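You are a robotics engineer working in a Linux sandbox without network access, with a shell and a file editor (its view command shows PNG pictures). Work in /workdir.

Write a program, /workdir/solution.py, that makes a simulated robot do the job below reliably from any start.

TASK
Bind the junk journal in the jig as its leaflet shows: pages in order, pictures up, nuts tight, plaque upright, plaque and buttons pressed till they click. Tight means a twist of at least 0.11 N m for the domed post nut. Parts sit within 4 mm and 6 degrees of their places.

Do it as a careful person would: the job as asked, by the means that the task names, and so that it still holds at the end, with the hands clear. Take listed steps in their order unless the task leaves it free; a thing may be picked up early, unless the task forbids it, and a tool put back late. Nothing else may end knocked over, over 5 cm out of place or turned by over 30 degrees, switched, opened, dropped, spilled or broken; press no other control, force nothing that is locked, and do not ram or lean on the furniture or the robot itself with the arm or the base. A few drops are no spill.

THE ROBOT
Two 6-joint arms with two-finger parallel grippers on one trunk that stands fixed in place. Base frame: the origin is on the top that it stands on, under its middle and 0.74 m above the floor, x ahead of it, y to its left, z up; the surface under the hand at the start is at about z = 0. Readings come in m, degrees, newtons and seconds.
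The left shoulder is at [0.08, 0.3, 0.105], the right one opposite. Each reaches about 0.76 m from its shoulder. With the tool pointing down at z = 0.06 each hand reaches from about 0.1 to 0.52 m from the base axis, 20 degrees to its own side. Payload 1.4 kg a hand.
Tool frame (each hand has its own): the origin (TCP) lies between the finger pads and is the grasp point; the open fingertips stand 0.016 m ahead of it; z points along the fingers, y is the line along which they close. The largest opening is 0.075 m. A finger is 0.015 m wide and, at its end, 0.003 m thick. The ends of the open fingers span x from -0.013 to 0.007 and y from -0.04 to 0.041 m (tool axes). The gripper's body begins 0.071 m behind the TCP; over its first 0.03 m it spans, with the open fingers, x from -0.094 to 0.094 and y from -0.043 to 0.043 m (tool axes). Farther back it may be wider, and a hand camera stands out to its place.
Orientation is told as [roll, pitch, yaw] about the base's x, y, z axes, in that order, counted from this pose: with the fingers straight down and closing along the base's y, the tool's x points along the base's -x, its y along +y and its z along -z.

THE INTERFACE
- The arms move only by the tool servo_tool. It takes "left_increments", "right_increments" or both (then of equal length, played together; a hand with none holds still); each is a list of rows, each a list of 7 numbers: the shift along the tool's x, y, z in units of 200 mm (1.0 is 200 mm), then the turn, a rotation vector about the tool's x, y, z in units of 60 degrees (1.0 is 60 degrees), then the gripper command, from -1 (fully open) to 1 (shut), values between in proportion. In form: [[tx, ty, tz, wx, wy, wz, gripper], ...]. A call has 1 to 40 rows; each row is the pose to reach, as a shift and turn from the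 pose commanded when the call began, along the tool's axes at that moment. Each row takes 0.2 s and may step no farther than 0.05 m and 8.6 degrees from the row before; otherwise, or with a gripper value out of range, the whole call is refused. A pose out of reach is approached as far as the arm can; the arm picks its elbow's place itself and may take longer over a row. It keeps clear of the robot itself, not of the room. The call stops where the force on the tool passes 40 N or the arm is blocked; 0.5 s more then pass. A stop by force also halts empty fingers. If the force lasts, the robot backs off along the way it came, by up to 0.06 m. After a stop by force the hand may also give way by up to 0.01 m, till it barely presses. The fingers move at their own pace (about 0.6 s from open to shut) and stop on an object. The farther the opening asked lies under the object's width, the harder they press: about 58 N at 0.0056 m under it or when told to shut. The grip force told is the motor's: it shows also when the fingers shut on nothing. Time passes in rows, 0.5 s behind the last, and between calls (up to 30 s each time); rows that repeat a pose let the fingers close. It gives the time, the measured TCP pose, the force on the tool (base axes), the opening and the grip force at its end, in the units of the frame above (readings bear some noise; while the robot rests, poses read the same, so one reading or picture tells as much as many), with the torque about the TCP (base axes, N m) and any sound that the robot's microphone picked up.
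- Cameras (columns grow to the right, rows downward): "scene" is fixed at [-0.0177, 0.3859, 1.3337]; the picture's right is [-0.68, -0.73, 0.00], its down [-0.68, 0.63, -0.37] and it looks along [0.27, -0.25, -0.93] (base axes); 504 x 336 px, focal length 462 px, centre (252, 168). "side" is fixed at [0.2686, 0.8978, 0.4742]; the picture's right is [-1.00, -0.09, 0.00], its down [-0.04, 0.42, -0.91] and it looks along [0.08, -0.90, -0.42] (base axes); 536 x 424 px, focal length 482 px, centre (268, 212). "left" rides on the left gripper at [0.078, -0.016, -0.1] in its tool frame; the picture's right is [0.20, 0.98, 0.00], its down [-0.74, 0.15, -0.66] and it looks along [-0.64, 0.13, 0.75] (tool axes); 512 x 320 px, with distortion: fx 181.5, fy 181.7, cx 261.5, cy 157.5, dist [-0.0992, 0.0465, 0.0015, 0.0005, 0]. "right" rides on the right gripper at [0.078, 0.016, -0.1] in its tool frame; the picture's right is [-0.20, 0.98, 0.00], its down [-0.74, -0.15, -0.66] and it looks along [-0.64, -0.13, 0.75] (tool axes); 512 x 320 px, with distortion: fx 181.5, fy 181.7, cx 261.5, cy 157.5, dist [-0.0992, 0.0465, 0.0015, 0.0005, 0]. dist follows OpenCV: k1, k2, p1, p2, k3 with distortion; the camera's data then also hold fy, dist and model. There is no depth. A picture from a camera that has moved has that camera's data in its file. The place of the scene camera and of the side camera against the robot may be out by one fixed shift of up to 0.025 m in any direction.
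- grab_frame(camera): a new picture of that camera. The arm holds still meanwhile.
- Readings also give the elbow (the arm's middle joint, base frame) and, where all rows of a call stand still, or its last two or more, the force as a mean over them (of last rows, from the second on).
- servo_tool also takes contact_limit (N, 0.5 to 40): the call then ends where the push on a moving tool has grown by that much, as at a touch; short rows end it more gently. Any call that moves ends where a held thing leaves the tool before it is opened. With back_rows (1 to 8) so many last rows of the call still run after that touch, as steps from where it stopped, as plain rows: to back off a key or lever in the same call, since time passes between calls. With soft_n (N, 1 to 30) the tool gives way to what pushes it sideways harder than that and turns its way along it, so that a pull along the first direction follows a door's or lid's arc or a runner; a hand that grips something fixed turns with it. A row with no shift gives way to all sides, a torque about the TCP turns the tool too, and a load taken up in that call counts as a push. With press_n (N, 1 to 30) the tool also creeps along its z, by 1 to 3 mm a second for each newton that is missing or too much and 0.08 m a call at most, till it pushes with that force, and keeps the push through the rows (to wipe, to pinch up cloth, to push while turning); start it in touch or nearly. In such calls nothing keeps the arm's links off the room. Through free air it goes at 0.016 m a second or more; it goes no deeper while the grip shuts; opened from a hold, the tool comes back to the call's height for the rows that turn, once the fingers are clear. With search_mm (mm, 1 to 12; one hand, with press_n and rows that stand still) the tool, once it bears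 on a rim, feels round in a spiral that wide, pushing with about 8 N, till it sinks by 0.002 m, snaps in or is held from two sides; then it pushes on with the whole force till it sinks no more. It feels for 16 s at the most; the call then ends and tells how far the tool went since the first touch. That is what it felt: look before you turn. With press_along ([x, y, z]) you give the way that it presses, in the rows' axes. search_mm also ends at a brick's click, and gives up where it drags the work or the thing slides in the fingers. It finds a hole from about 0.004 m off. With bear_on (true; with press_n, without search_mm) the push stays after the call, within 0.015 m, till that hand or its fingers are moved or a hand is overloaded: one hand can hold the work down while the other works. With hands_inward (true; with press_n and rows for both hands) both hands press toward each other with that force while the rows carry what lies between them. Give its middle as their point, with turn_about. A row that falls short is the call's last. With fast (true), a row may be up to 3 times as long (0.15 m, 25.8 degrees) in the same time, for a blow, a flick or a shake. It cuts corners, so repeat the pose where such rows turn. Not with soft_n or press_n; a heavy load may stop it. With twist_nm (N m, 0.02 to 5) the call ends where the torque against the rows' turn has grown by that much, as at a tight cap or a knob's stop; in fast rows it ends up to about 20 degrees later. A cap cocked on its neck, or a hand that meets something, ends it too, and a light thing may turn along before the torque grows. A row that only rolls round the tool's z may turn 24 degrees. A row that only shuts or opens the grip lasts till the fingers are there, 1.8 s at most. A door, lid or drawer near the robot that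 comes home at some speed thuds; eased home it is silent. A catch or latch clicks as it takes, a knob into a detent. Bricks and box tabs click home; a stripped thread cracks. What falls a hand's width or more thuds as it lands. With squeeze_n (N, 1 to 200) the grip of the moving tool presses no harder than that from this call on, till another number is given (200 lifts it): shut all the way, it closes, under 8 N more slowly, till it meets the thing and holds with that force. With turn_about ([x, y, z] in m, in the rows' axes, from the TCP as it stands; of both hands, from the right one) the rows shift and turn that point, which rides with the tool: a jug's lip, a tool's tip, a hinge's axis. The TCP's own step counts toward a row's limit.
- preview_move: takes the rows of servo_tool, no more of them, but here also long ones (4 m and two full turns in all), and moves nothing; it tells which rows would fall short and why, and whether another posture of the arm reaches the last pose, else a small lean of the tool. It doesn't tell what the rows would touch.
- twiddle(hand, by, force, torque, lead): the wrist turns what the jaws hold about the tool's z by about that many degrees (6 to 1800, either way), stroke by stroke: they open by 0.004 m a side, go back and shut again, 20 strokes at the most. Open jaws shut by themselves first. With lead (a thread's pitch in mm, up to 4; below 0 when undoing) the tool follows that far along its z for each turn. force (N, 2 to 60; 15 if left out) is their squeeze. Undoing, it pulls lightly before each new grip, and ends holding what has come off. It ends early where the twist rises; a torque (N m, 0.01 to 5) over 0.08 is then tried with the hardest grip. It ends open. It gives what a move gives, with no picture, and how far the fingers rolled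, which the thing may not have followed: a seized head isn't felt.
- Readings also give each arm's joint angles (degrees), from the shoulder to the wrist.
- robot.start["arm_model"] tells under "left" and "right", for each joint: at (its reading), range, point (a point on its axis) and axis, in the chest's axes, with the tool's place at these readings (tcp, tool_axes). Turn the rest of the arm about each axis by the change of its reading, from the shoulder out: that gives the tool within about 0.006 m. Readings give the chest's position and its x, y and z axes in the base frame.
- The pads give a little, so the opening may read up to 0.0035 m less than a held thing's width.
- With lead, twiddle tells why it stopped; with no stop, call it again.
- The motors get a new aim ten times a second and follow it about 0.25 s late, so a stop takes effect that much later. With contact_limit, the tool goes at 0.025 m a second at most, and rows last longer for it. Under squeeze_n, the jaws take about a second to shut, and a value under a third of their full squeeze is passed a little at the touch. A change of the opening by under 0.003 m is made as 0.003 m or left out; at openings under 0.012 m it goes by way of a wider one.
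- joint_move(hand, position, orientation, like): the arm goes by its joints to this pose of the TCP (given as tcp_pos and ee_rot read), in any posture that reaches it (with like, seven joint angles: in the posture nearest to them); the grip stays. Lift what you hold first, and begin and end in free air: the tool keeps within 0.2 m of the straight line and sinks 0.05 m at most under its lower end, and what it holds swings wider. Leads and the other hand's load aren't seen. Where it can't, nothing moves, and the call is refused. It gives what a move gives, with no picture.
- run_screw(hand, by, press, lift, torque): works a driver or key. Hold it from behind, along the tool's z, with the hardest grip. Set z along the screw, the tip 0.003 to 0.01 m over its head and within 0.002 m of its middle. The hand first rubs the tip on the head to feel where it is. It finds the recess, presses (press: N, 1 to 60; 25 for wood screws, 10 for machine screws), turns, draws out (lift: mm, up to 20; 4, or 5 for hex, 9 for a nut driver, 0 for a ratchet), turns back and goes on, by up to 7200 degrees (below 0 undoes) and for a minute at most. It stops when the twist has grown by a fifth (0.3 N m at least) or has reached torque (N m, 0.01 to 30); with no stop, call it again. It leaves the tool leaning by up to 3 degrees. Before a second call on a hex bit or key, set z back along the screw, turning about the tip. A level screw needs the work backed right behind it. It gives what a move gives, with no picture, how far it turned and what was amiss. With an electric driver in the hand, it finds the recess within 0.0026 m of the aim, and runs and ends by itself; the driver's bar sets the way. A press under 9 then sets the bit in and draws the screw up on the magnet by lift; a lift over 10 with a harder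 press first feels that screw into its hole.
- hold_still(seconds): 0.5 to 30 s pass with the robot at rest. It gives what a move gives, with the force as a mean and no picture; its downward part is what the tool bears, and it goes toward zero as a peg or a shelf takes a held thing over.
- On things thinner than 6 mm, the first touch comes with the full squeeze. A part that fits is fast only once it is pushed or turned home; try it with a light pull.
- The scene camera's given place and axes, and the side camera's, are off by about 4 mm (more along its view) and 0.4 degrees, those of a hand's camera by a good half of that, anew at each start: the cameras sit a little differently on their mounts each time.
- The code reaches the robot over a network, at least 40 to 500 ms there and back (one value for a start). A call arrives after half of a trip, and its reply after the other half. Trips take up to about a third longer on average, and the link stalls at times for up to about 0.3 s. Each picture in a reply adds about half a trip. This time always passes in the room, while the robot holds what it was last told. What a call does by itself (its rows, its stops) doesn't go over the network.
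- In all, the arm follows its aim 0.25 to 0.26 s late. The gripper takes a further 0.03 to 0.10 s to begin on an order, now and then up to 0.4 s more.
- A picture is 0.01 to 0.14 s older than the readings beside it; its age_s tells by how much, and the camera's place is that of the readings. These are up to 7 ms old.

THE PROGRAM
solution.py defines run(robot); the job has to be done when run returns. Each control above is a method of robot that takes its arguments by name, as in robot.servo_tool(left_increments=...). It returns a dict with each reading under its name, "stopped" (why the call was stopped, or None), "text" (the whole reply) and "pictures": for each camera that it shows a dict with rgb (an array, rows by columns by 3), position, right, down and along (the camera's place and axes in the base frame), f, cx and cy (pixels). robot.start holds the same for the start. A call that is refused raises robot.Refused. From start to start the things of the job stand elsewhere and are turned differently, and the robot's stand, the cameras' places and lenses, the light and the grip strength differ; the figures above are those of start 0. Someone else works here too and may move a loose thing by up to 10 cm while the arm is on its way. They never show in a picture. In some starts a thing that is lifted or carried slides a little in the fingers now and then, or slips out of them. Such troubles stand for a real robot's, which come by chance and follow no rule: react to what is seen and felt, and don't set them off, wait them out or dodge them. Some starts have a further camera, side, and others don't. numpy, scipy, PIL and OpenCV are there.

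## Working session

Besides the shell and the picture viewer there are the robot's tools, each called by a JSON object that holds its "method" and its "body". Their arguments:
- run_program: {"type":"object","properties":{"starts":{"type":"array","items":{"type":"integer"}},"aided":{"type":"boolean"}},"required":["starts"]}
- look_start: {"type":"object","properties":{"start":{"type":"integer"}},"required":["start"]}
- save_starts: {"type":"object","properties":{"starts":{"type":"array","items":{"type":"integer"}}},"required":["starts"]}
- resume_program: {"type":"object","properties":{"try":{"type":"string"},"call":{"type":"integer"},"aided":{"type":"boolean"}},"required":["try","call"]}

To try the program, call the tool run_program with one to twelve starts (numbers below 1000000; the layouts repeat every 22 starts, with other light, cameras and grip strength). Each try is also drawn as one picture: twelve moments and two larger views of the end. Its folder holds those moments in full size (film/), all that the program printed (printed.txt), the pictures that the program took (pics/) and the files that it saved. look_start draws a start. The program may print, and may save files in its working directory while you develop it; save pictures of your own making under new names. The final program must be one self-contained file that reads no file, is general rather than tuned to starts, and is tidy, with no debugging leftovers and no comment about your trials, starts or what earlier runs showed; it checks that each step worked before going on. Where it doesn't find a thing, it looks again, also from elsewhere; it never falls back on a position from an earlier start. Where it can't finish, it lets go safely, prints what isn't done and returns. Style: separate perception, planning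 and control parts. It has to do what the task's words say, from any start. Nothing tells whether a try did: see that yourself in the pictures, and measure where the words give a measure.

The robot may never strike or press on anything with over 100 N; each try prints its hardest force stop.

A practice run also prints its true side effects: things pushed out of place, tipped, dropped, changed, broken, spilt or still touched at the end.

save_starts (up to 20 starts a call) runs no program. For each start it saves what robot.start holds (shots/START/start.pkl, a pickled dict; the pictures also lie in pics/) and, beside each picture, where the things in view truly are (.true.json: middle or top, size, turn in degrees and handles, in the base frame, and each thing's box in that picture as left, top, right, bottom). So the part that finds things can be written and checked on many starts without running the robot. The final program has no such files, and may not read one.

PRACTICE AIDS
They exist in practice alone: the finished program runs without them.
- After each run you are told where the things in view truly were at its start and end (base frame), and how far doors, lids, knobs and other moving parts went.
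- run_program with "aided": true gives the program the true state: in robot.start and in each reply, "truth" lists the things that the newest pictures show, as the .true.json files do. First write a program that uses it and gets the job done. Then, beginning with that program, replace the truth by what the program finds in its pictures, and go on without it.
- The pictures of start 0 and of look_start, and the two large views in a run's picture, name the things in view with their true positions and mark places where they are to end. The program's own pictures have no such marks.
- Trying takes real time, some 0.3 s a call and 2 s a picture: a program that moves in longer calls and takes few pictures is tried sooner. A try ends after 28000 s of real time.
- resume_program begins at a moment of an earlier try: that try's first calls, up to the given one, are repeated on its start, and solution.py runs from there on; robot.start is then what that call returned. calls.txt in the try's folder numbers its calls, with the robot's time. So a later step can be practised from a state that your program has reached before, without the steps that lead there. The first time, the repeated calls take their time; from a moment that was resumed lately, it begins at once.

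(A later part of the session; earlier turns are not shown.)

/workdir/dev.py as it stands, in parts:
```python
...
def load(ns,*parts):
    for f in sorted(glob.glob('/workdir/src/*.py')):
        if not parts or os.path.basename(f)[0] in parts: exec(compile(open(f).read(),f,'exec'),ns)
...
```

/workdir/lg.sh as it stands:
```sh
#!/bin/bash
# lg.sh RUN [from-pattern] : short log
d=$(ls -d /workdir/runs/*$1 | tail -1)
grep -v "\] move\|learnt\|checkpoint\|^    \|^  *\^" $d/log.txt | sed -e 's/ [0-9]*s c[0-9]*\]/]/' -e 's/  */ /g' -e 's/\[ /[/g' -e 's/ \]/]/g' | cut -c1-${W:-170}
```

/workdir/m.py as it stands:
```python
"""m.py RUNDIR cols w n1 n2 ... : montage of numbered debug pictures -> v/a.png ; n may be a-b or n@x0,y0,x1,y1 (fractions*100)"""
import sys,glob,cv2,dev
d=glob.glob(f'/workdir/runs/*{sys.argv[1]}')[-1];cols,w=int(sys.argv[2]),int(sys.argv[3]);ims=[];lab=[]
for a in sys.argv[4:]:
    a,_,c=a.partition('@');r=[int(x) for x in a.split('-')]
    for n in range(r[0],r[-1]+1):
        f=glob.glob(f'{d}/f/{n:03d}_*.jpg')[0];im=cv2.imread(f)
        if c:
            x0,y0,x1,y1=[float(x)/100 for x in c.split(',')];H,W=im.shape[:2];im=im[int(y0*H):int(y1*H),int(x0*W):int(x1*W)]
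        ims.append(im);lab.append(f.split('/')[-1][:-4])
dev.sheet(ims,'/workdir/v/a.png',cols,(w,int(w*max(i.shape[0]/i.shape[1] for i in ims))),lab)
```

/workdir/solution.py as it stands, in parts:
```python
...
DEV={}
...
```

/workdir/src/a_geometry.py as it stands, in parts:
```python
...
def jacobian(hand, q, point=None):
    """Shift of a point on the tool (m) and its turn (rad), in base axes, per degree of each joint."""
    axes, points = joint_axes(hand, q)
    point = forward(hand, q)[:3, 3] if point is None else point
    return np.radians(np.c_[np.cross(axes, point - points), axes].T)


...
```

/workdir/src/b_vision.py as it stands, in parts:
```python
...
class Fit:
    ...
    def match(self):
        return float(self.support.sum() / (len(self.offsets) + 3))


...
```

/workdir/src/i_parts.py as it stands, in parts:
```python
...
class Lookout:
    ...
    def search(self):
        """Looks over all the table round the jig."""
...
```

{"method": "resume_program", "body": {"try": "020_start33", "call": 706, "aided": true}}

```text
start 33: the program ran to its end; ended at 2192 s after 210 calls; force stops 0; side effects: none; picture: runs/023_start33/film.png
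truly, at the start (base frame, m): blue card page middle [0.326, -0.123, 0.098], turned -80.0 degrees; ledger page middle [0.176, -0.15, 0.074], turned -80.0 degrees; red card page middle [0.402, -0.11, 0.11], turned -80.0 degrees; green card page middle [0.276, -0.132, 0.09], turned -80.0 degrees; ledger page middle [0.201, -0.146, 0.078], turned -80.0 degrees; pink card page middle [0.376, -0.114, 0.106], turned -80.0 degrees; ledger page middle [0.226, -0.141, 0.082], turned -80.0 degrees; yellow card page middle [0.301, -0.128, 0.094], turned -80.0 degrees; purple card page middle [0.351, -0.119, 0.102], turned -80.0 degrees; ledger page middle [0.251, -0.137, 0.086], turned -80.0 degrees; front cover middle [0.426, -0.105, 0.117], turned -80.0 degrees; spine strip middle [0.383, 0.381, 0.018], turned -92.0 degrees; brass washer middle [0.42, 0.299, 0.018], turned 88.0 degrees; brass washer middle [0.375, 0.301, 0.018], turned 88.0 degrees; domed post nut middle [0.384, 0.057, 0.009], turned 167.0 degrees; snap button middle [0.131, 0.366, 0.004], turned -175.0 degrees
truly, at the end (base frame, m): blue card page middle [0.269, 0.142, 0.044], turned -90.0 degrees; ledger page middle [0.27, 0.142, 0.045], turned -90.0 degrees; red card page middle [0.27, 0.142, 0.046], turned -91.0 degrees; ledger page middle [0.269, 0.142, 0.048], turned -90.0 degrees; pink card page middle [0.27, 0.142, 0.049], turned -90.0 degrees; ledger page middle [0.269, 0.142, 0.05], turned -90.0 degrees; yellow card page middle [0.27, 0.142, 0.051], turned -90.0 degrees; purple card page middle [0.269, 0.142, 0.052], turned -90.0 degrees; front cover middle [0.27, 0.14, 0.057], turned -90.0 degrees; spine strip middle [0.269, 0.177, 0.06], turned -90.0 degrees; brass washer middle [0.229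, 0.178, 0.063], turned 147.0 degrees; brass washer middle [0.309, 0.178, 0.063], turned 162.0 degrees; domed post nut middle [0.384, 0.057, 0.009], turned 167.0 degrees; snap button middle [0.261, 0.129, 0.063], turned 160.0 degrees; domed post nut middle [0.23, 0.178, 0.072], turned -61.0 degrees; snap button middle [0.23, 0.129, 0.062], turned 82.0 degrees
calls 916 t 2190.5 cpu 29
```

```bash
cd /workdir; W=200 ./lg.sh 023_start33 | grep -v "pin match\|survey"; cut -c1-150 t32.out
```

```text
[708] #1 jig match 0.30/614 d [0.2 0.9 -0.4] [0.1 0.1 0.1]
[708] #2 held_nut match 0.40/24 d [-0.1 -0.5 0.] [-0. -0. 0.] tilt 0.251
[710] above [0.3 -0.1 9.]
[711] stirred 0 [1. 0.3 4.] ([0.8, -0.3, 3.5], [-0.02, 0.0, 0.04])
[711] [112 -120]
[713] turned 0 [-0.2 1.6 4.2] ([2.1, -2.3, 1.1], [-0.06, -0.01, 0.05]) 31.900
[717] turned 1 [0.1 1.5 3.6] ([1.7, -1.3, 0.8], [-0.16, 0.0, 0.09]) 26.300
[721] turned 2 [-0.1 1.5 3.2] ([0.9, -2.1, 0.0], [-0.09, -0.07, 0.1]) 31.500
[725] turned 3 [-0.1 1.6 3.] ([2.2, -1.2, 0.0], [0.08, -0.04, 0.03]) 25.900
[729] turned 4 [0.1 2.2 2.1] ([1.8, -1.7, 0.6], [-0.05, 0.03, 0.07]) 31.000
[733] turned 5 [0. 1.7 1.9] ([1.4, -2.8, 0.5], [-0.06, -0.1, 0.05]) 31.500
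[737] turned 6 [0.4 2.2 1.5] ([1.3, -2.3, -0.5], [0.03, 0.05, 0.08]) 31.400
[741] turned 7 [0.7 1.9 1.9] ([4.4, -2.6, 0.6], [0.03, 0.19, 0.06]) 30.100
[745] turned 8 [0.5 2.2 2.1] ([1.2, -1.0, 1.0], [-0.24, -0.09, 0.08]) 30.800
[750] stop the left arm was stopped: stopped in row 27 (left hand): the torque grew by the amount asked; the commanded pose is now the measured one [-0.8 0.7 1.6] ([-1.0, 0.8, 0.5], [0.06, 0.01, -0.07
[754] regrip -86.630 -62.630 ([-2.0, 1.1, -0.5], [0.01, 0.03, 0.05]) 31.700
[755] stop the left arm was stopped: stopped in row 3 (left hand): the torque grew by the amount asked; the commanded pose is now the measured one ([-0.2, 0.1, -0.4], [0.09, 0.04, -0.01])
[756] -63.140 [([0.23, 0.178, 0.072], -43.0, 0)]
[760] regrip -63.165 -39.165 ([-2.0, 1.9, -0.7], [-0.01, 0.03, -0.09]) 53.200
[761] stop the left arm was stopped: stopped in row 16 (left hand): the torque grew by the amount asked; the commanded pose is now the measured one ([-0.7, 0.9, -0.5], [0.05, -0.1, -0.07])
[762] -51.869 [([0.231, 0.178, 0.072], -46.0, 0)]
[766] regrip -51.860 -27.860 ([-1.4, -0.3, -0.2], [0.04, -0.05, -0.07]) 52.900
[767] no stop ([2.6, -2.5, 2.4], [0.0, -0.11, 0.31])
[768] -45.353 [([0.231, 0.178, 0.072], -62.0, 0)]
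[772] #4 left
[773] [([0.231, 0.178, 0.072], -62.0, 0)]
[786] hints [('brass', 2.1, [0.112, -0.088]), ('button', 1.8, [-0.035, 0.089]), ('button', 2.2, [-0.14, 0.226]), ('plaque', 1.5, [0.103, 0.115])]
[788] #11 lying_plaque match 0.66/71 d [2.4 1.2 -0.6] [0.8 -0.9 0.1] 18 [372.8 253.4 6.2]
[788] grasp plaque left False tip [0.0269 0. 1.5001] tool z [0.01 0.32 -0.95]
[791] #12 ready_plaque match 0.31/66 d [1.4 0.8 -0.5] [-0.1 -0.1 -0.4]
[794] touch gap 1.776 rise -1.284 short [-0.0108 -0.2941 -2.2154]
[796] #13 at_plaque [-1.1298 -0.0477 0.8609]
[797] gripped 0.051 52.200
[804] #14 down_plaque [1.5138 0.3048 -0.0787]
[809] #15 lying_plaque match 0.79/74 d [0.7 -0. 0.] [0. 0. -1.7] 0 [136.4 29.4 0.]
[809] grasp plaque left True tip [0. -0.3479 1.5243] tool z [0.07 -0.12 -0.99]
[812] #16 ready_plaque match 0.69/75 d [-0.2 -0.1 0.] [0. 0. 0.1]
[815] touch gap 0.784 rise -1.193 short [-0.4301 1.1746 -2.3079]
[817] #17 at_plaque [1.4749 -1.6374 1.4457]
[818] gripped 0.023 52.900
[822] #18 jig match 0.52/496 d [0.6 -0.1 -0.] [-0.1 0.1 -0.2]
[822] #19 held_plaque match 0.36/65 d [-0.5 -1.1 0.3] [-0.1 -0. 0.] tilt 0.330
[825] above [0.6 -0.7 5.4] []
[827] down [0.1 -0.3 -0.1] ([-1.1, -0.2, 1.9], [0.04, -0.01, 0.03]) []
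[829] pushed 0.006 [0.1 -0.4 -0.4] ([0.5, -1.3, 6.9], [0.03, 0.0, -0.01]) []
[831] pushed 0.012 [-0.4 -0.8 -1.6] ([0.2, -1.5, 11.4], [0.02, -0.14, -0.05]) []
[833] pushed 0.020 [-0.2 -0.7 -1.9] ([1.8, -0.5, 15.3], [0.05, 0.14, -0.04]) []
[835] pushed 0.030 [-0.2 -0.7 -2.3] ([0.2, -1.6, 20.6], [0.01, 0.2, -0.09]) []
[840] #21 left
[841] []
[844] #22 lying_button match 0.49/29 d [1.7 2.8 0.] [0. 0. 0.] 0 [128.5 360.3 0.]
[844] grasp button left True tip [-0. -0.2437 1.5149] tool z [-0. -0.12 -0.99]
[848] #23 ready_button match 0.55/25 d [0.5 2.7 0.] [0. 0. 0.]
[851] touch gap 0.729 rise -0.881 short [-3.242 -0.3433 -2.6178]
[853] #24 at_button [2.1143 -1.0674 0.3632]
[854] gripped 0.020 53.000
[858] #25 jig match 0.35/612 d [1.2 -1.2 2.4] [0. -0.2 -0.1]
[858] #26 held_button match 0.33/24 d [0.8 0.6 -0.1] [-0. 0. -0.] tilt 0.321
[861] above [2.6 0.1 6.2] [([0.264, 0.128, 0.072], 156.0, 0)]
[863] down [3. -0.4 0.8] ([1.7, 0.6, 4.8], [0.06, 0.02, 0.02]) [([0.264, 0.127, 0.066], 156.0, 0)]
[864] stirred 0 [2.9 -0.8 1.] ([3.2, -1.3, 4.0], [0.06, 0.03, -0.04])
[865] stirred 0.001 [2.8 -1. 1.] ([1.8, -1.1, 2.9], [0.04, -0.02, 0.0])
[866] stirred 0.002 [2.8 -0.7 1.] ([3.0, -1.2, 3.0], [0.04, -0.04, 0.01])
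[867] [([0.264, 0.127, 0.066], 156.0, 1)]
[869] pushed 0.006 [2.9 -1.1 0.7] ([1.5, 1.1, 6.2], [0.06, -0.06, -0.06]) [([0.264, 0.127, 0.066], 157.0, 1)]
[871] pushed 0.012 [2.9 -1.6 0.4] ([2.7, 0.8, 11.8], [0.14, -0.04, -0.02]) [([0.264, 0.126, 0.066], 157.0, 1)]
[873] pushed 0.020 [3.4 -3. 0.2] ([2.3, 2.9, 15.8], [0.19, -0.05, 0.0]) [([0.265, 0.125, 0.066], 157.0, 2)]
[875] pushed 0.030 [3.9 -6. -1.3] ([0.4, 4.6, 21.3], [0.23, -0.05, -0.01]) [([0.265, 0.121, 0.065], 160.0, 12)]
[880] #28 left
[881] [([0.262, 0.129, 0.065], 161.0, 1)]
[884] #29 lying_button match 0.64/28 d [-0.2 2.8 0.] [0. 0. 0.] 0 [234.6 225.3 0.]
[884] grasp button left True tip [0. 0. 1.5] tool z [0. 0. -1.]
[887] #30 ready_button match 0.46/26 d [0.2 0.8 0.] [0. 0. 0.]
[890] touch gap 1.527 rise -1.196 short [1.0116 0.2179 -2.3053]
[892] #31 at_button [-0.0695 0.2231 1.3924]
[893] gripped 0.019 53.300
[897] #32 jig match 0.33/616 d [0.3 -0.5 2.8] [0.5 -0.6 -0.5]
[897] #33 held_button match 0.41/18 d [1.3 -0.4 0.] [-0. 0. -0.] tilt 0.772
[900] above [-1.1 -0.3 6.4] [([0.262, 0.129, 0.065], 161.0, 1), ([0.229, 0.13, 0.071], 83.0, 1)]
[902] down [0.5 -0.4 -2.] ([-0.2, -0.7, 3.2], [-0.02, -0.02, 0.01]) [([0.262, 0.129, 0.063], 161.0, 0), ([0.23, 0.129, 0.063], 83.0, 1)]
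[904] pushed 0.006 [0.2 -0.7 -2.3] ([1.0, -1.1, 7.3], [-0.05, -0.04, 0.04]) [([0.262, 0.129, 0.063], 161.0, 0), ([0.23, 0.129, 0.063], 83.0, 1)]
[906] pushed 0.012 [0.9 -0.1 -2.7] ([1.3, -0.4, 11.0], [-0.09, -0.03, 0.03]) [([0.262, 0.129, 0.063], 161.0, 0), ([0.229, 0.13, 0.063], 83.0, 1)]
[908] pushed 0.020 [0.9 -0.1 -3.] ([1.8, -1.5, 16.6], [-0.03, 0.01, 0.02]) [([0.262, 0.129, 0.063], 161.0, 0), ([0.229, 0.13, 0.063], 83.0, 1)]
[910] pushed 0.030 [0.2 -1.7 -3.9] ([1.7, -1.0, 23.6], [-0.19, 0.1, -0.01]) [([0.261, 0.129, 0.063], 161.0, 0), ([0.229, 0.129, 0.062], 82.0, 1)]
[915] #35 left
[916] [([0.261, 0.129, 0.063], 160.0, 0), ([0.23, 0.129, 0.062], 82.0, 0)]
0 s:l-3(0.8) w:l-3(0.7) w:l-3(0.6) n:l3(0.8) n:l3(0.5) p:l2a0L8(0.8) b:l2(0.6) b:l2(0.7) 9s
1 s:l-3(0.8) w:l-3(0.7) w:l-3(0.7) n:l3(0.9) n:l3(0.8) p:l2a0L8(0.9) b:r2a0L8(0.9) b:l2(0.8) 11s
2 s:l-3a1L8(0.9) w:l-3(0.7) w:l-2a0L8(0.7) n:l3(0.6) n:[t90 l lean-0 z9>t90 z10 [-0.03  0.32]][t90 l lean45 z5>t20 z2 [-0.02  0.31]]l3(0.3) p:[t16 l l
3 s:l-3(0.9) w:l-3(0.7) w:l-3(0.7) n:l3(0.9) n:l3(0.9) p:l2(0.8) b:l2a0L-15(0.8) b:l2(1.0) 9s
4 s:l-3(0.9) w:l-3(0.7) w:l-3(0.7) n:l3(0.9) n:l3(0.8) p:l2a0L8(0.9) b:[t43 l lean8 z2>t10 z2 [0.05 0.31]]l2(0.8) b:l2(0.9) 13s
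5 s:l-3(0.8) w:l-3(0.7) w:l-3(0.7) n:l3(0.9) n:l3(0.6) p:l2a0WL8(0.4) b:l2(0.7) b:l2(0.8) 9s
28 s:r-3a1L8(0.9) w:r-2a0L8(0.7) w:r-3(0.7) n:r3(0.9) n:r3(0.7) p:r2a15L8(0.7) b:r2(0.9) b:r2(0.9) 9s
7 s:r-3(0.9) w:r-3(0.7) w:r-3(0.7) n:r3(0.9) n:r3(0.9) p:r2(0.9) b:r2(1.0) b:r2a0L-7(0.7) 9s
8 s:l-3(0.9) w:l-3(0.7) w:l-3(0.7) n:l3(0.9) n:l3(0.8) p:l2a3(0.7) b:l2a3L-15(0.8) b:l2(0.9) 9s
10 s:l-3(0.7) w:l-3(0.7) w:l-3(0.6) n:l3(0.7) n:l3(0.5) p:l2a0L8(0.9) b:l2a0L-7(0.7) b:l2(0.6) 9s
11 s:l-3(0.8) w:l-3(0.7) w:l-3(0.7) n:l3(0.7) n:l3(0.6) p:[t16 l lean-7 z2>t0 z0 [-0.13 -0.11]]l2a0L8(0.9) b:l2a0L-7(0.7) b:l2(0.7) 14s
12 s:l-3(0.7) w:l-3(0.7) w:l-3(0.6) n:l3(0.7) n:l3(0.5) p:l2a0L8(0.8) b:l2a0L8(1.0) b:l2(0.6) 10s
13 s:l-3(0.9) w:l-3(0.7) w:l-3(0.7) n:l3(0.9) n:l3(0.7) p:[t0 r lean8 z2>t0 z0 [-0.14 -0.08]]l2a0L8(0.9) b:l2(0.8) b:l2(0.8) 17s
14 s:r-3a1L8(0.9) w:r-2a0L8(0.7) w:r-2a0L8(0.7) n:r3(0.6) n:r3(0.3) p:r2a0L8(0.7) b:r2a0L-7(0.7) b:r2(0.7) 10s
15 s:r-3a1L8(0.9) w:r-3(0.7) w:r-2a0L8(0.7) n:r3(0.7) n:r3(0.5) p:r5W(0.4) b:r2(0.7) b:r4a0L30(0.9) 9s
16 s:l-3(0.7) w:l-3(0.7) w:l-3(0.6) n:l3(0.8) n:l3(0.6) p:[t13 l lean17 z3>t0 z1 [-0.19 -0.  ]]l2a0L8(0.8) b:l2(0.6) b:l2(0.7) 16s
17 s:l-3(0.9) w:l-3(0.7) w:l-3(0.7) n:[t90 l lean-28 z8>t90 z10 [-0.    0.28]][t90 l lean45 z5>t20 z2 [-0.01  0.28]]l3(0.9) n:l3(0.7) p:l3a0WL17(0.4) 
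18 s:l-3(0.9) w:l-3(0.7) w:l-3(0.7) n:l3(0.9) n:l3(0.8) p:l2W(0.4) b:l2(0.9) b:l2(1.0) 9s
19 s:l-3(0.7) w:l-3(0.7) w:l-3(0.6) n:l3(0.8) n:l3(0.6) p:l2a0WL8(0.3) b:r2a0L8(0.7) b:l2(0.7) 10s
20 s:l-3(0.9) w:l-3(0.7) w:l-3(0.7) n:l3(0.9) n:l3(0.7) p:[t0 l lean8 z2>t0 z0 [-0.07 -0.15]]l2(0.7) b:l2(0.8) b:[t17 l lean8 z2>t0 z0 [-0.05 -0.17]]l
21 s:l-3(0.9) w:l-3(0.7) w:l-3(0.7) n:l3(0.9) n:l3(0.7) p:[t14 l lean17 z2>t0 z0 [-0.13 -0.09]]l2(0.6) b:NOGRASP[-0.17  0.06] b:l4a0L-28(0.8) 14s
```

```bash
cd /workdir; grep -v "\[\]$" runs/023_start33/replies.txt | sed -e 's/ t .* o / /' | cut -c1-330; python m.py 023_start33 4 400 4 18 21 25 28 32 35 24
```

```text
749 servo_tool left {'left_increments': 30, 'twist_nm': 0.15} 0.0182 31.4 ['stopped in row 27 (left hand): the torque grew by the amount asked; the commanded pose is now the measured one']
755 servo_tool left {'left_increments': 20, 'twist_nm': 0.15} 0.0189 31.5 ['stopped in row 3 (left hand): the torque grew by the amount asked; the commanded pose is now the measured one']
761 servo_tool left {'left_increments': 20, 'twist_nm': 0.2} 0.018 53.4 ['stopped in row 16 (left hand): the torque grew by the amount asked; the commanded pose is now the measured one']
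830 servo_tool left {'left_increments': 2} 0.0231 53.0 ['heard: snap']
909 servo_tool left {'left_increments': 4} 0.0194 53.3 ['heard: snap']
```

View /workdir/v/a.png

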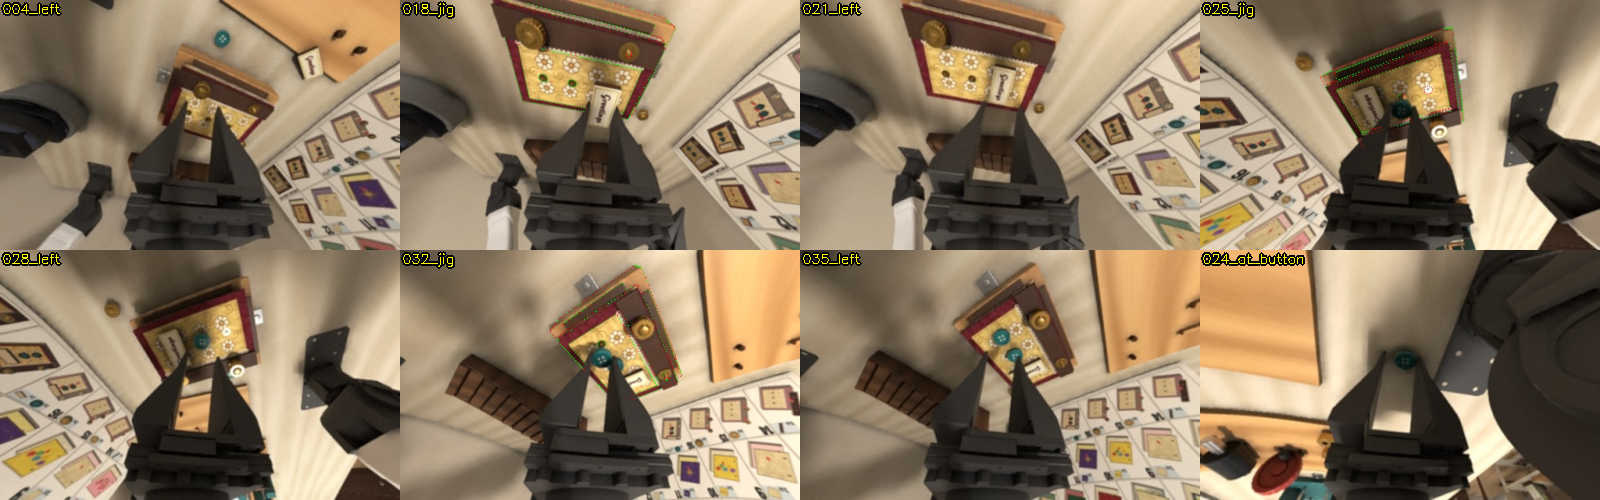

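```bash
cd /workdir
python m.py 023_start33 2 800 25@45,10,78,60 32@32,5,72,65; cat src/b_vision.py | sed -n 215,414p
```

```text
    def __init__(self, view, shape, T, around=(), behind=UNKNOWN, pixels=3.0, hidden_too=False):
        spacing = pixels * norm(T[:3, 3] - view.eye) / view.f[0]
        points, tangents, owner, rim = [np.zeros((0, 3))], [np.zeros((0, 3))], [], []
        for n, solid in enumerate(shape):
            if solid.edges:
                for p, t in zip(*solid.outline(apply(inverse(T @ solid.T), view.eye), spacing)):
                    points.append(apply(solid.T, p))
                    tangents.append(t @ solid.T[:3, :3].T)
                    owner += [n] * len(p)
                    rim += [solid.rim and p[0, 2] == 0] * len(p)
        local, rim = np.vstack(points), np.array(rim, bool)
        points, tangents = apply(T, local), np.vstack(tangents) @ T[:3, :3].T
        rays = points - view.eye
        distance = np.linalg.norm(rays, axis=1)
        across = unit(np.cross(tangents, rays) + 1e-12) * distance[:, None] / view.f[0]
        side = np.where(rim, 1.5, 0.7)[:, None] * across
        seen, reach = cast(view.eye, np.vstack([points - side, points + side, points]), [(T, shape), *around], behind)
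        (before, after, _), reach = np.split(seen, 3), np.split(reach, 3)[2]
        by_hue = np.array([shape[n].by_hue for n in owner], bool)
        weights = np.where(by_hue[:, None], [0, 1, 2], 1).astype(np.float32)
        change = (after - before) * weights
        plain = (np.abs(change).max(1) < 0.02) | (np.isnan(before[:, 0]) & np.isnan(after[:, 0]))
        keep = (reach > np.where(rim, 0.98, 0.996)) & (rim | ~plain) & (hidden_too | view.shows(points))
        uv = view.project(points)
        along = unit(view.project(points + 1e-4 * tangents) - uv + 1e-12)
        normal = np.stack([-along[:, 1], along[:, 0]], 1)
        normal *= np.sign(((view.project(points + across) - uv) * normal).sum(1, keepdims=True))
        self.view, self.local, self.normal, self.rim = view, local[keep], normal[keep], rim[keep]
        self.change = np.where(plain[:, None], 0, change)[keep].astype(np.float32)
        self.by_hue, self.weights, self.distance = by_hue[keep], weights[keep], distance[keep]

    def __len__(self):
        return len(self.local)

    def likeness(self, change):
        """How well measured changes of tone (points, trials, 3) suit the expected ones: 0 to about 1."""
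        expected, change = self.change[:, None], change * self.weights[:, None]
        size = np.sqrt((change ** 2).sum(-1)) + 1e-6
        wanted = np.sqrt((expected ** 2).sum(-1)) + 1e-6
        cosine = np.maximum((change * expected).sum(-1) / (size * wanted), 0)
        known = cosine ** 2 * size / (size + np.minimum(0.25 * wanted, 0.2))
        return np.where(np.isnan(wanted), 0.8 * size / (size + 0.12), known)

    def rim_likeness(self, before, middle, after):
        """The same for a light line, from the brightness on it and on its two sides."""
        rise = np.maximum(middle - np.maximum(before, after), 0) * self.rim[:, None]
        return rise / (rise + 0.07)

    def scores(self, uv, image, width):
        """Likeness at pixel positions (points, trials, 2); hidden ones count as middling."""
        step = width * self.normal[:, None]
        like = self.likeness(sample(image, uv + step) - sample(image, uv - step))
        if self.rim.any():
            like = np.maximum(like, self.rim_likeness(*(sample(image, uv + k * step)[..., 0] for k in (-1.5, 0, 1.5))))
        return np.where(self.view.open_at(uv, self.distance[:, None], 0), like, 0.15)

    def measure(self, uv, reach):
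        """Offset along the normal to the best edge within reach, and its likeness."""
        t = np.arange(-reach - 2.5, reach + 2.51, 0.5)
        along = self.normal[:, ::-1] * [1, -1]
        line = uv[:, None] + t[:, None] * self.normal[:, None]
        colours = sum(sample(self.view.rgb, line + k * along[:, None]) for k in (-1, 0, 1)) / 3
        shade, t, before, after = tones(colours), t[4:-4], colours[:, 2:-6], colours[:, 6:-2]
        contrast = np.where(self.by_hue[:, None, None], np.cross(before, after), after - before)
        step = best_peak(t, np.linalg.norm(contrast, axis=-1), self.likeness(shade[:, 6:-2] - shade[:, 2:-6]))
        light = shade[..., 0]
        line = best_peak(t, colours[:, 4:-4].sum(-1), self.rim_likeness(light[:, :-8], light[:, 4:-4], light[:, 8:]))
        return np.where(line[1] > 0.6 * step[1], [line[0], np.maximum(line[1], step[1])], step)


def best_peak(t, strength, likeness):
    """Per row: place and likeness of the peak of strength that suits best, near ones preferred."""
    peak = (strength[:, 1:-1] >= strength[:, :-2]) & (strength[:, 1:-1] >= strength[:, 2:])
    best = 1 + np.argmax(likeness[:, 1:-1] * peak * np.exp(-0.5 * (t[1:-1] / t[-1]) ** 2), axis=1)
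    rows = np.arange(len(strength))
    a, b, c = (strength[rows, best + k] for k in (-1, 0, 1))
    fine = np.clip((a - c) / np.minimum(2 * (a - 2 * b + c), -1e-6), -0.5, 0.5)
    return t[best] + 0.5 * fine, likeness[rows, best] * peak[rows, best - 1]


def freedoms(shift, degrees, axes=None, pivot=(0, 0, 0)):
    """Expected errors of a pose, as rows of shift and turn: along and about `axes`, turning about `pivot`."""
    axes = np.eye(3) if axes is None else axes
    shifts = [np.r_[s * a, 0, 0, 0] for s, a in zip(np.broadcast_to(shift, 3), axes.T) if s]
    spins = [np.radians(d) * np.r_[np.cross(pivot, a), a] for d, a in zip(np.broadcast_to(degrees, 3), axes.T) if d]
    return np.array(shifts + spins).reshape(-1, 6)


def camera_freedoms(view, T, shift, degrees):
    """The same for an object at T, as they come from a doubt about the camera's pose."""
    return freedoms(shift, degrees, pivot=apply(inverse(T), view.eye))


class Fit:
    """Fits the pose of a shape to one or more views. `loose` holds the expected errors of the guess."""

    def __init__(self, views, shape, guess, loose, around=(), behind=UNKNOWN):
        self.views, self.shape, self.guess, self.loose = views, shape, guess, loose
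        self.around, self.behind = around, behind
        self.x = np.zeros(len(loose))
        self.edges, self.likeness, self.offsets = [], np.zeros(0), np.zeros(0)
        self.information = np.zeros((len(loose), len(loose)))

    @property
    def T(self):
        return self.guess @ nudge(self.x @ self.loose)

    def find_edges(self, pixels):
        found = [Edges(view, self.shape, self.T, self.around, self.behind, pixels) for view in self.views]
        self.edges = [edges for edges in found if len(edges)]

    def pixels(self, edges):
        """Pixel positions of the edge points and their derivatives (points, 2, freedoms)."""
        T = self.T
        moves = self.loose[:, None, :3] + np.cross(self.loose[:, None, 3:], edges.local)
        uv = edges.view.project(apply(T, edges.local))
        return uv, np.moveaxis(edges.view.project(apply(T, edges.local + 0.01 * moves)) - uv, 0, -1) / 0.01

    def search(self, tries=1500, keep=6, pixels=6.0):
        """Looks widely for the pose, from blurred to sharp, and then refines it."""
        self.find_edges(pixels)
        if not self.edges:
            return self
        rng = np.random.default_rng(0)
        linear = [self.pixels(edges) for edges in self.edges]
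        slopes = np.vstack([np.einsum("nik,ni->nk", J, e.normal) for (_, J), e in zip(linear, self.edges)])
        stiffness = slopes.T @ slopes / len(slopes)
        seeds, spread = self.x[None], np.eye(len(self.x))
        for width in (4.0, 3.0, 2.0, 1.4, 1.0):
            if width > 1.5 and np.trace(stiffness) < width ** 2:
                continue
            trials = seeds[np.arange(tries) % len(seeds)]
            trials[len(seeds):] += rng.normal(size=(tries - len(seeds), len(self.x))) @ spread.T
            score = sum(e.scores((uv[..., None] + J @ (trials - self.x).T).transpose(0, 2, 1).astype(np.float32),
                                 cv2.GaussianBlur(e.view.tones, (0, 0), 0.4 * width), width).sum(0)
                        for (uv, J), e in zip(linear, self.edges)) / len(slopes) - 0.003 * (trials ** 2).sum(1)
            order, seeds = np.argsort(-score)[:200], []
            for x in trials[order]:
                if len(seeds) < keep and all((x - s) @ stiffness @ (x - s) > width ** 2 for s in seeds):
                    seeds.append(x)
            seeds, tries = np.array(seeds), max(tries * 2 // 3, 400)
            spread = np.linalg.cholesky(np.linalg.inv(2 * np.eye(len(self.x)) + stiffness * len(self.x) / width ** 2))
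        results = []
        for x in seeds[:3]:
            self.x = x.copy()
            self.refine((2.5, 1.5), pixels)
            results.append((self.match - 0.003 * self.x @ self.x, self.x))
        self.x = max(results, key=lambda result: result[0])[1]
        return self.refine((1.5, 1.5))

    def refine(self, reaches=(4, 3, 2, 1.5, 1.5), pixels=3.0):
        """Draws the shape onto the nearest suitable edges."""
        for n, reach in enumerate(reaches):
            if n % 3 == 0:
                self.find_edges(pixels)
            if not self.edges:
                self.likeness = self.offsets = np.zeros(0)
                return self
            parts = []
            for edges in self.edges:
                uv, J = self.pixels(edges)
                parts.append((np.einsum("nik,ni->nk", J, edges.normal), *edges.measure(uv, reach)))
            slopes, offsets, self.likeness = (np.concatenate(part) for part in zip(*parts))
            step = np.zeros(len(self.x))
            for scale in (0.6 * reach, 0.4 * reach, 0.3 * reach, 0.3 * reach):
                weight = pixels / 3 * self.likeness ** 2 / (1 + ((offsets - slopes @ step) / scale) ** 2) ** 2
                self.information = slopes.T @ (weight[:, None] * slopes)
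                step = np.linalg.solve(self.information + np.eye(len(step)), slopes.T @ (weight * offsets) - self.x)
            self.x, self.offsets = self.x + step, offsets - slopes @ step
        return self

    @property
    def support(self):
        """Per edge point: how well the picture bears it out."""
        return self.likeness * np.exp(-0.5 * (self.offsets / 0.7) ** 2)

    @property
    def match(self):
        return float(self.support.sum() / (len(self.offsets) + 3))


def scan(view, shape, area, yaws, behind, pixels, count=4):
    """The likeliest places of a shape that stands on the table within area ((x0, x1), (y0, y1))."""
    tile, found = 0.15, []
    image = cv2.GaussianBlur(view.tones, (0, 0), 1.0)
    for x, y, yaw in itertools.product(*(np.arange(low + tile / 2, high + tile / 2, tile) for low, high in area), yaws):
        T = flat_pose((x, y, 0), yaw)
        if (T[:3, 3] - view.eye) @ view.T[:3, 2] < 0.1 or np.abs(view.project(T[:3, 3]) / view.size - 0.5).max() > 0.7:
            continue
        edges = Edges(view, shape, T, behind=behind, pixels=pixels, hidden_too=True)
        steps = np.arange(-tile / 2, tile / 2, max(2.2 * norm(T[:3, 3] - view.eye) / view.f[0], 0.005))
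        shifts = np.array([(a, b, 0) for a in steps for b in steps])
        score = edges.scores(view.project(apply(T, edges.local)[:, None] + shifts), image, 2.0).mean(0)
        found += [(score[k], shifted(T, shifts[k])) for k in np.argsort(-score)[:3]]
    places = []
    for _, T in sorted(found, key=lambda item: -item[0]):
        if len(places) < count and all(apart(T, seen)[0] > 0.018 for seen in places):
            places.append(T)
    return places
```

View /workdir/v/a.png

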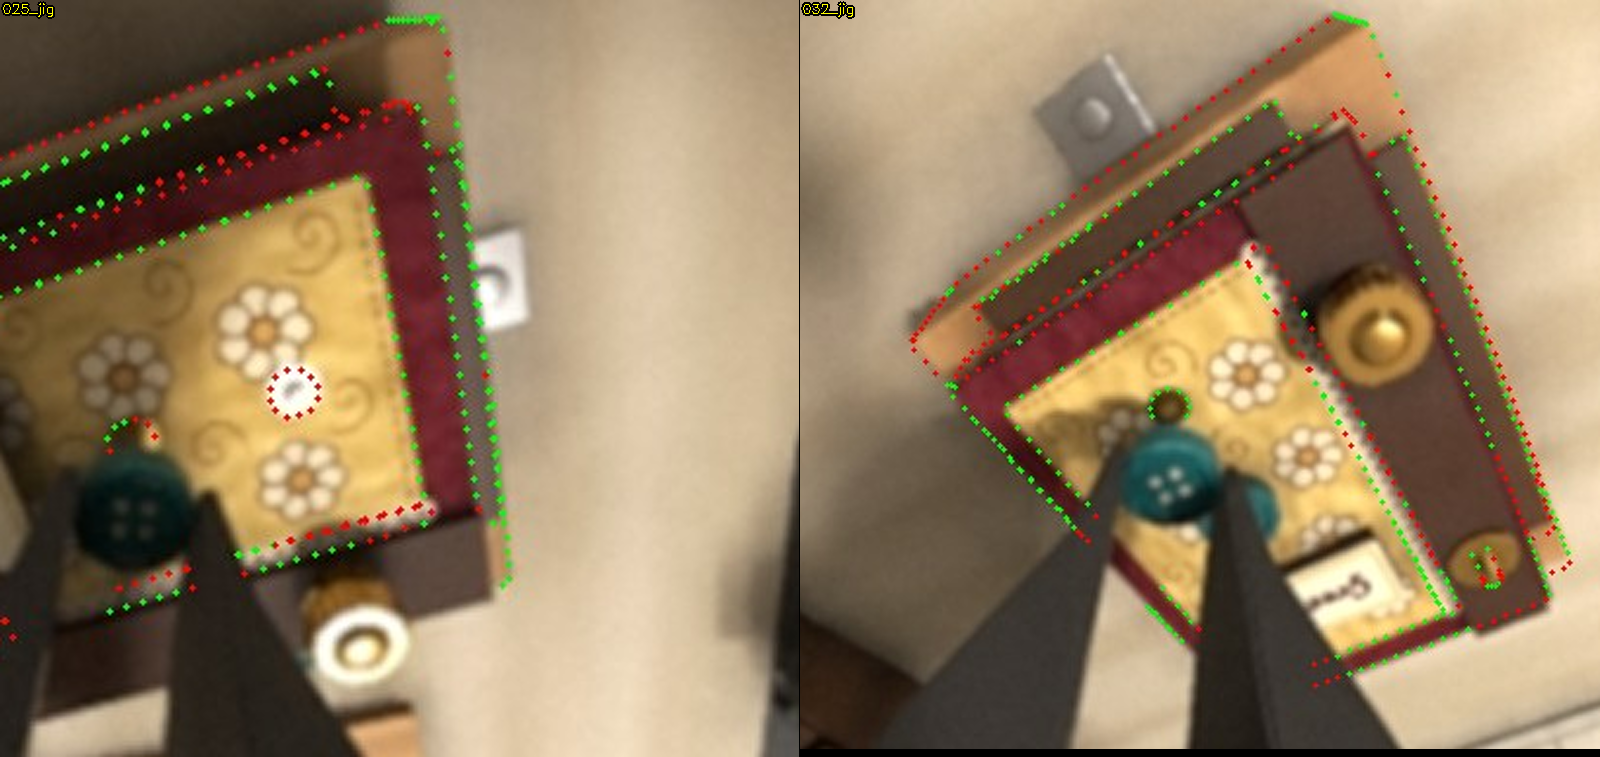

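```bash
cd /workdir; cat > t38.py <<'E'
import dev,re,glob;DEV={};dev.load(globals())
num=lambda s:np.array([float(x) for x in re.findall(r'-?\d+\.?\d*(?:e-?\d+)?',s)])
for d in ['runs/023_start33','runs/014_start33','runs/014_start29']:
    R={int(l.split()[0]):l for l in open(d+'/replies.txt')}
    A=[];B=[]
    for l in open(d+'/log.txt'):
        m=re.match(r'\[(\d+) .*move l \d+ q (\[.*?\]) err (\[.*?\]) hd (\[.*?\]) mm (\[.*?\]) (\[.*?\])',l)
        if not m: continue
        q,e,hd,mm,lag=(num(m[i]) for i in range(2,7));r=re.search(r'F (\[.*?\]) M (\[.*?\])',R[int(m[1])]);W=np.r_[num(r[1]),num(r[2])]
        if len(lag)<12: continue
        J=np.degrees(jacobian('left',q));A.append(e+lag[:6]+lag[6:]*hd);B.append(-J.T@W)
    A,B=np.array(A),np.array(B);print(d,len(A))
    for j in range(6):
        k=np.polyfit(A[:,j],B[:,j],1);print(j,k.round(3),np.corrcoef(A[:,j],B[:,j])[0,1].round(2),np.abs(A[:,j]).max().round(1))
E
python t38.py
```

```text
runs/023_start33 101
0 [0.661 0.08 ] 0.62 0.7
1 [1.236 0.186] 0.82 3.5
2 [1.266 0.133] 0.92 4.0
3 [0.088 0.101] 0.23 5.1
4 [0.14  0.007] 0.38 2.3
5 [ 0.03  -0.018] 0.19 2.4
runs/014_start33 266
0 [ 0.357 -0.003] 0.24 0.9
1 [ 0.387 -0.078] 0.45 1.5
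2 [ 0.979 -0.04 ] 0.76 1.8
3 [-0.108 -0.104] -0.2 2.9
4 [0.103 0.009] 0.2 1.8
5 [ 0.042 -0.03 ] 0.22 2.2
runs/014_start29 206
0 [ 0.493 -0.017] 0.25 0.6
1 [0.819 0.1  ] 0.74 1.8
2 [1.037 0.051] 0.79 1.2
3 [-0.112 -0.015] -0.2 1.8
4 [0.125 0.005] 0.21 0.8
5 [ 0.056 -0.009] 0.17 0.8
```

```bash
cd /workdir; grep -h " laid match" runs/014_*/log.txt | awk '{print $7}' | cut -d/ -f1 | sort -n | head -8 | tr '\n' ' '; echo; grep -h " laid match" runs/014_*/log.txt | sed 's/.*\] [a-z]* \[//' | awk '{gsub(/\]/,"");m=sqrt($1*$1+$2*$2);n=sqrt($4*$4+$5*$5);print (m>n?m:n)}' | sort -n | tail -5 | tr '\n' ' '; echo;  grep -h "push short" runs/014_*/log.txt | sed 's/.*\[//;s/\]//' | awk '{print $3}' | sort -n | sed -n '1,5p;$p' | tr '\n' ' '; echo; cat dry.py | head -60; sed -n 1,60p src/b_vision.py
```

```text
0.18 0.20 0.22 0.27 0.28 0.29 0.32 0.34 
1.67631 1.80278 1.83576 1.90263 2.28473 
-4.7 -4.3 -4. -3.1 -2.2 -0.2 
"""fake robot: ideal arms, blank pictures, every fit returns its guess. usage: dry.py START"""
import sys,os,pickle,numpy as np
n=int(sys.argv[1]);d=f'/tmp/dry_start{n}';os.system(f'rm -rf {d}');os.makedirs(d);os.chdir(d)
ns={};exec(open('/workdir/solution.py').read(),ns);globals().update({k:v for k,v in ns.items() if k[0]!='_'})
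class Fake:
    class Refused(Exception):pass
    def __init__(s):
        s.start=pickle.load(open(f'/workdir/shots/{n}/start.pkl','rb'));s.T={h:forward(h,joints_read(h,s.start)) for h in HANDS};s.o={h:.075 for h in HANDS};s.t=0
        s.M={h:inverse(s.T[h])@told_pose(s.start['pictures'][h]) for h in HANDS}
    def reply(s):
        r={'stopped':None,'text':'','time_s':round(s.t,1)}
        for h in HANDS:
            T=s.T[h];q=joints_for(h,T)
            r.update({h+'_tcp_pos':T[:3,3].round(4),h+'_ee_rot':Rotation.from_matrix(T[:3,:3]@TOOL_DOWN).as_euler('xyz',degrees=True),h+'_joint angles':np.insert(q,2,0),h+'_opening':s.o[h],h+'_wrist_force':[0,0,0],h+'_mean force':[0,0,0],h+'_wrist_torque':[0,0,0],h+'_gripper_force':(0 if s.o[h]>1e-6 else 58 if s.t>40 else 40)})
        return r
    def servo_tool(s,**k):
        for h in HANDS:
            R=k.get(h+'_increments')
            if R:
                assert len(R)<=40;T0=s.T[h]
                for r in R:
                    T=T0@nudge(np.r_[np.array(r[:3])*.2,np.radians(np.array(r[3:6])*60)]);a=apart(s.T[h],T);assert a[0]<.05 and a[1]<8.6,a;s.T[h]=T;assert joint_room(joints_for(h,T))>-1,joints_for(h,T)
                s.o[h]=.075*(1-R[-1][6])/2;s.t+=.2*len(R)+.5
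        return s.reply()
    def joint_move(s,**k): return s.reply()
    def hold_still(s,**k): return s.reply()
    def twiddle(s,**k): return s.reply()
    def grab_frame(s,camera):
        p=dict(s.start['pictures'][camera])
        if camera in HANDS:
            C=s.T[camera]@s.M[camera];p.update(position=C[:3,3],right=C[:3,0],down=C[:3,1],along=C[:3,2])
        return {'pictures':{camera:p},'time_s':s.t}
F=ns['Fit'];S=F.search
def search(s,*a,**k):
    if s.views[0].f[0]>300: return S(s,*a,**k)
    s.find_edges(3);m=sum(len(e) for e in s.edges);s.likeness=np.ones(m);s.offsets=np.zeros(m);return s
F.search=search
ns['run'](Fake())
# =============================================================================
# Perception: pictures, shapes, and fitting a shape to its edges
# =============================================================================

UNKNOWN = (np.nan, np.nan, np.nan)


def tones(rgb):
    """Log brightness, warmth and greenness of colours; shadows change only the first."""
    r, g, b = np.moveaxis(np.log(np.asarray(rgb, np.float32) + 12), -1, 0)
    return np.stack([(r + g + b) / 3, r - b, 1.5 * (g - (r + b) / 2)], -1)


def sample(image, uv):
    """Bilinear samples of an image at pixel positions (..., 2)."""
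    flat = np.asarray(uv, np.float32).reshape(-1, 2)
    count = len(flat)
    grid = np.resize(flat, (count // 512 + 1, 512, 2))
    out = cv2.remap(image, grid, None, cv2.INTER_LINEAR, borderMode=cv2.BORDER_REPLICATE)
    return out.reshape((-1,) + image.shape[2:])[:count].reshape(np.shape(uv)[:-1] + image.shape[2:])


def told_pose(picture):
    axes = np.stack([picture["right"], picture["down"], picture["along"]], 1)
    return pose(picture["position"], Rotation.from_matrix(axes).as_matrix())


class View:
    """One picture, its lens, the camera's pose T, and how far off the robot's own parts hide things in it."""

    def __init__(self, picture, T, robot_balls):
        self.rgb = np.ascontiguousarray(picture["rgb"], np.float32)
        self.tones = tones(cv2.GaussianBlur(self.rgb, (0, 0), 0.6))
        self.f = np.array([picture["f"], picture.get("fy", picture["f"])], float)
        self.centre = np.array([picture["cx"], picture["cy"]], float)
        self.lens = np.array(picture.get("dist", np.zeros(5)), float)
        self.size = np.array(self.rgb.shape[1::-1])
        self.T = T
        u, v = np.meshgrid(*(np.arange(1, n + 2, 3) for n in self.size))
        along = self.rays(np.stack([u, v], -1)) @ (robot_balls[:, :3] - self.eye).T
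        inside = robot_balls[:, 3] ** 2 - ((robot_balls[:, :3] - self.eye) ** 2).sum(1) + along ** 2
        entry = along - np.sqrt(np.maximum(inside, 0))
        self.robot_depth = np.where((inside > 0) & (entry > 0.012), entry, 9.0).min(1).reshape(u.shape)

    @property
    def eye(self):
        return self.T[:3, 3]

    def project(self, points):
        d = (np.asarray(points, float) - self.eye) @ self.T[:3, :3]
        depth = np.maximum(d[..., 2], 1e-3)
        x, y = np.clip(d[..., 0] / depth, -3, 3), np.clip(d[..., 1] / depth, -3, 3)
        k1, k2, p1, p2, k3 = self.lens
        r2 = x * x + y * y
        gain = 1 + r2 * (k1 + r2 * (k2 + r2 * k3))
        return np.stack([x * gain + 2 * p1 * x * y + p2 * (r2 + 2 * x * x),
                         y * gain + p1 * (r2 + 2 * y * y) + 2 * p2 * x * y], -1) * self.f + self.centre

    def rays(self, uv):
        K = np.array([[self.f[0], 0, self.centre[0]], [0, self.f[1], self.centre[1]], [0, 0, 1]])
```

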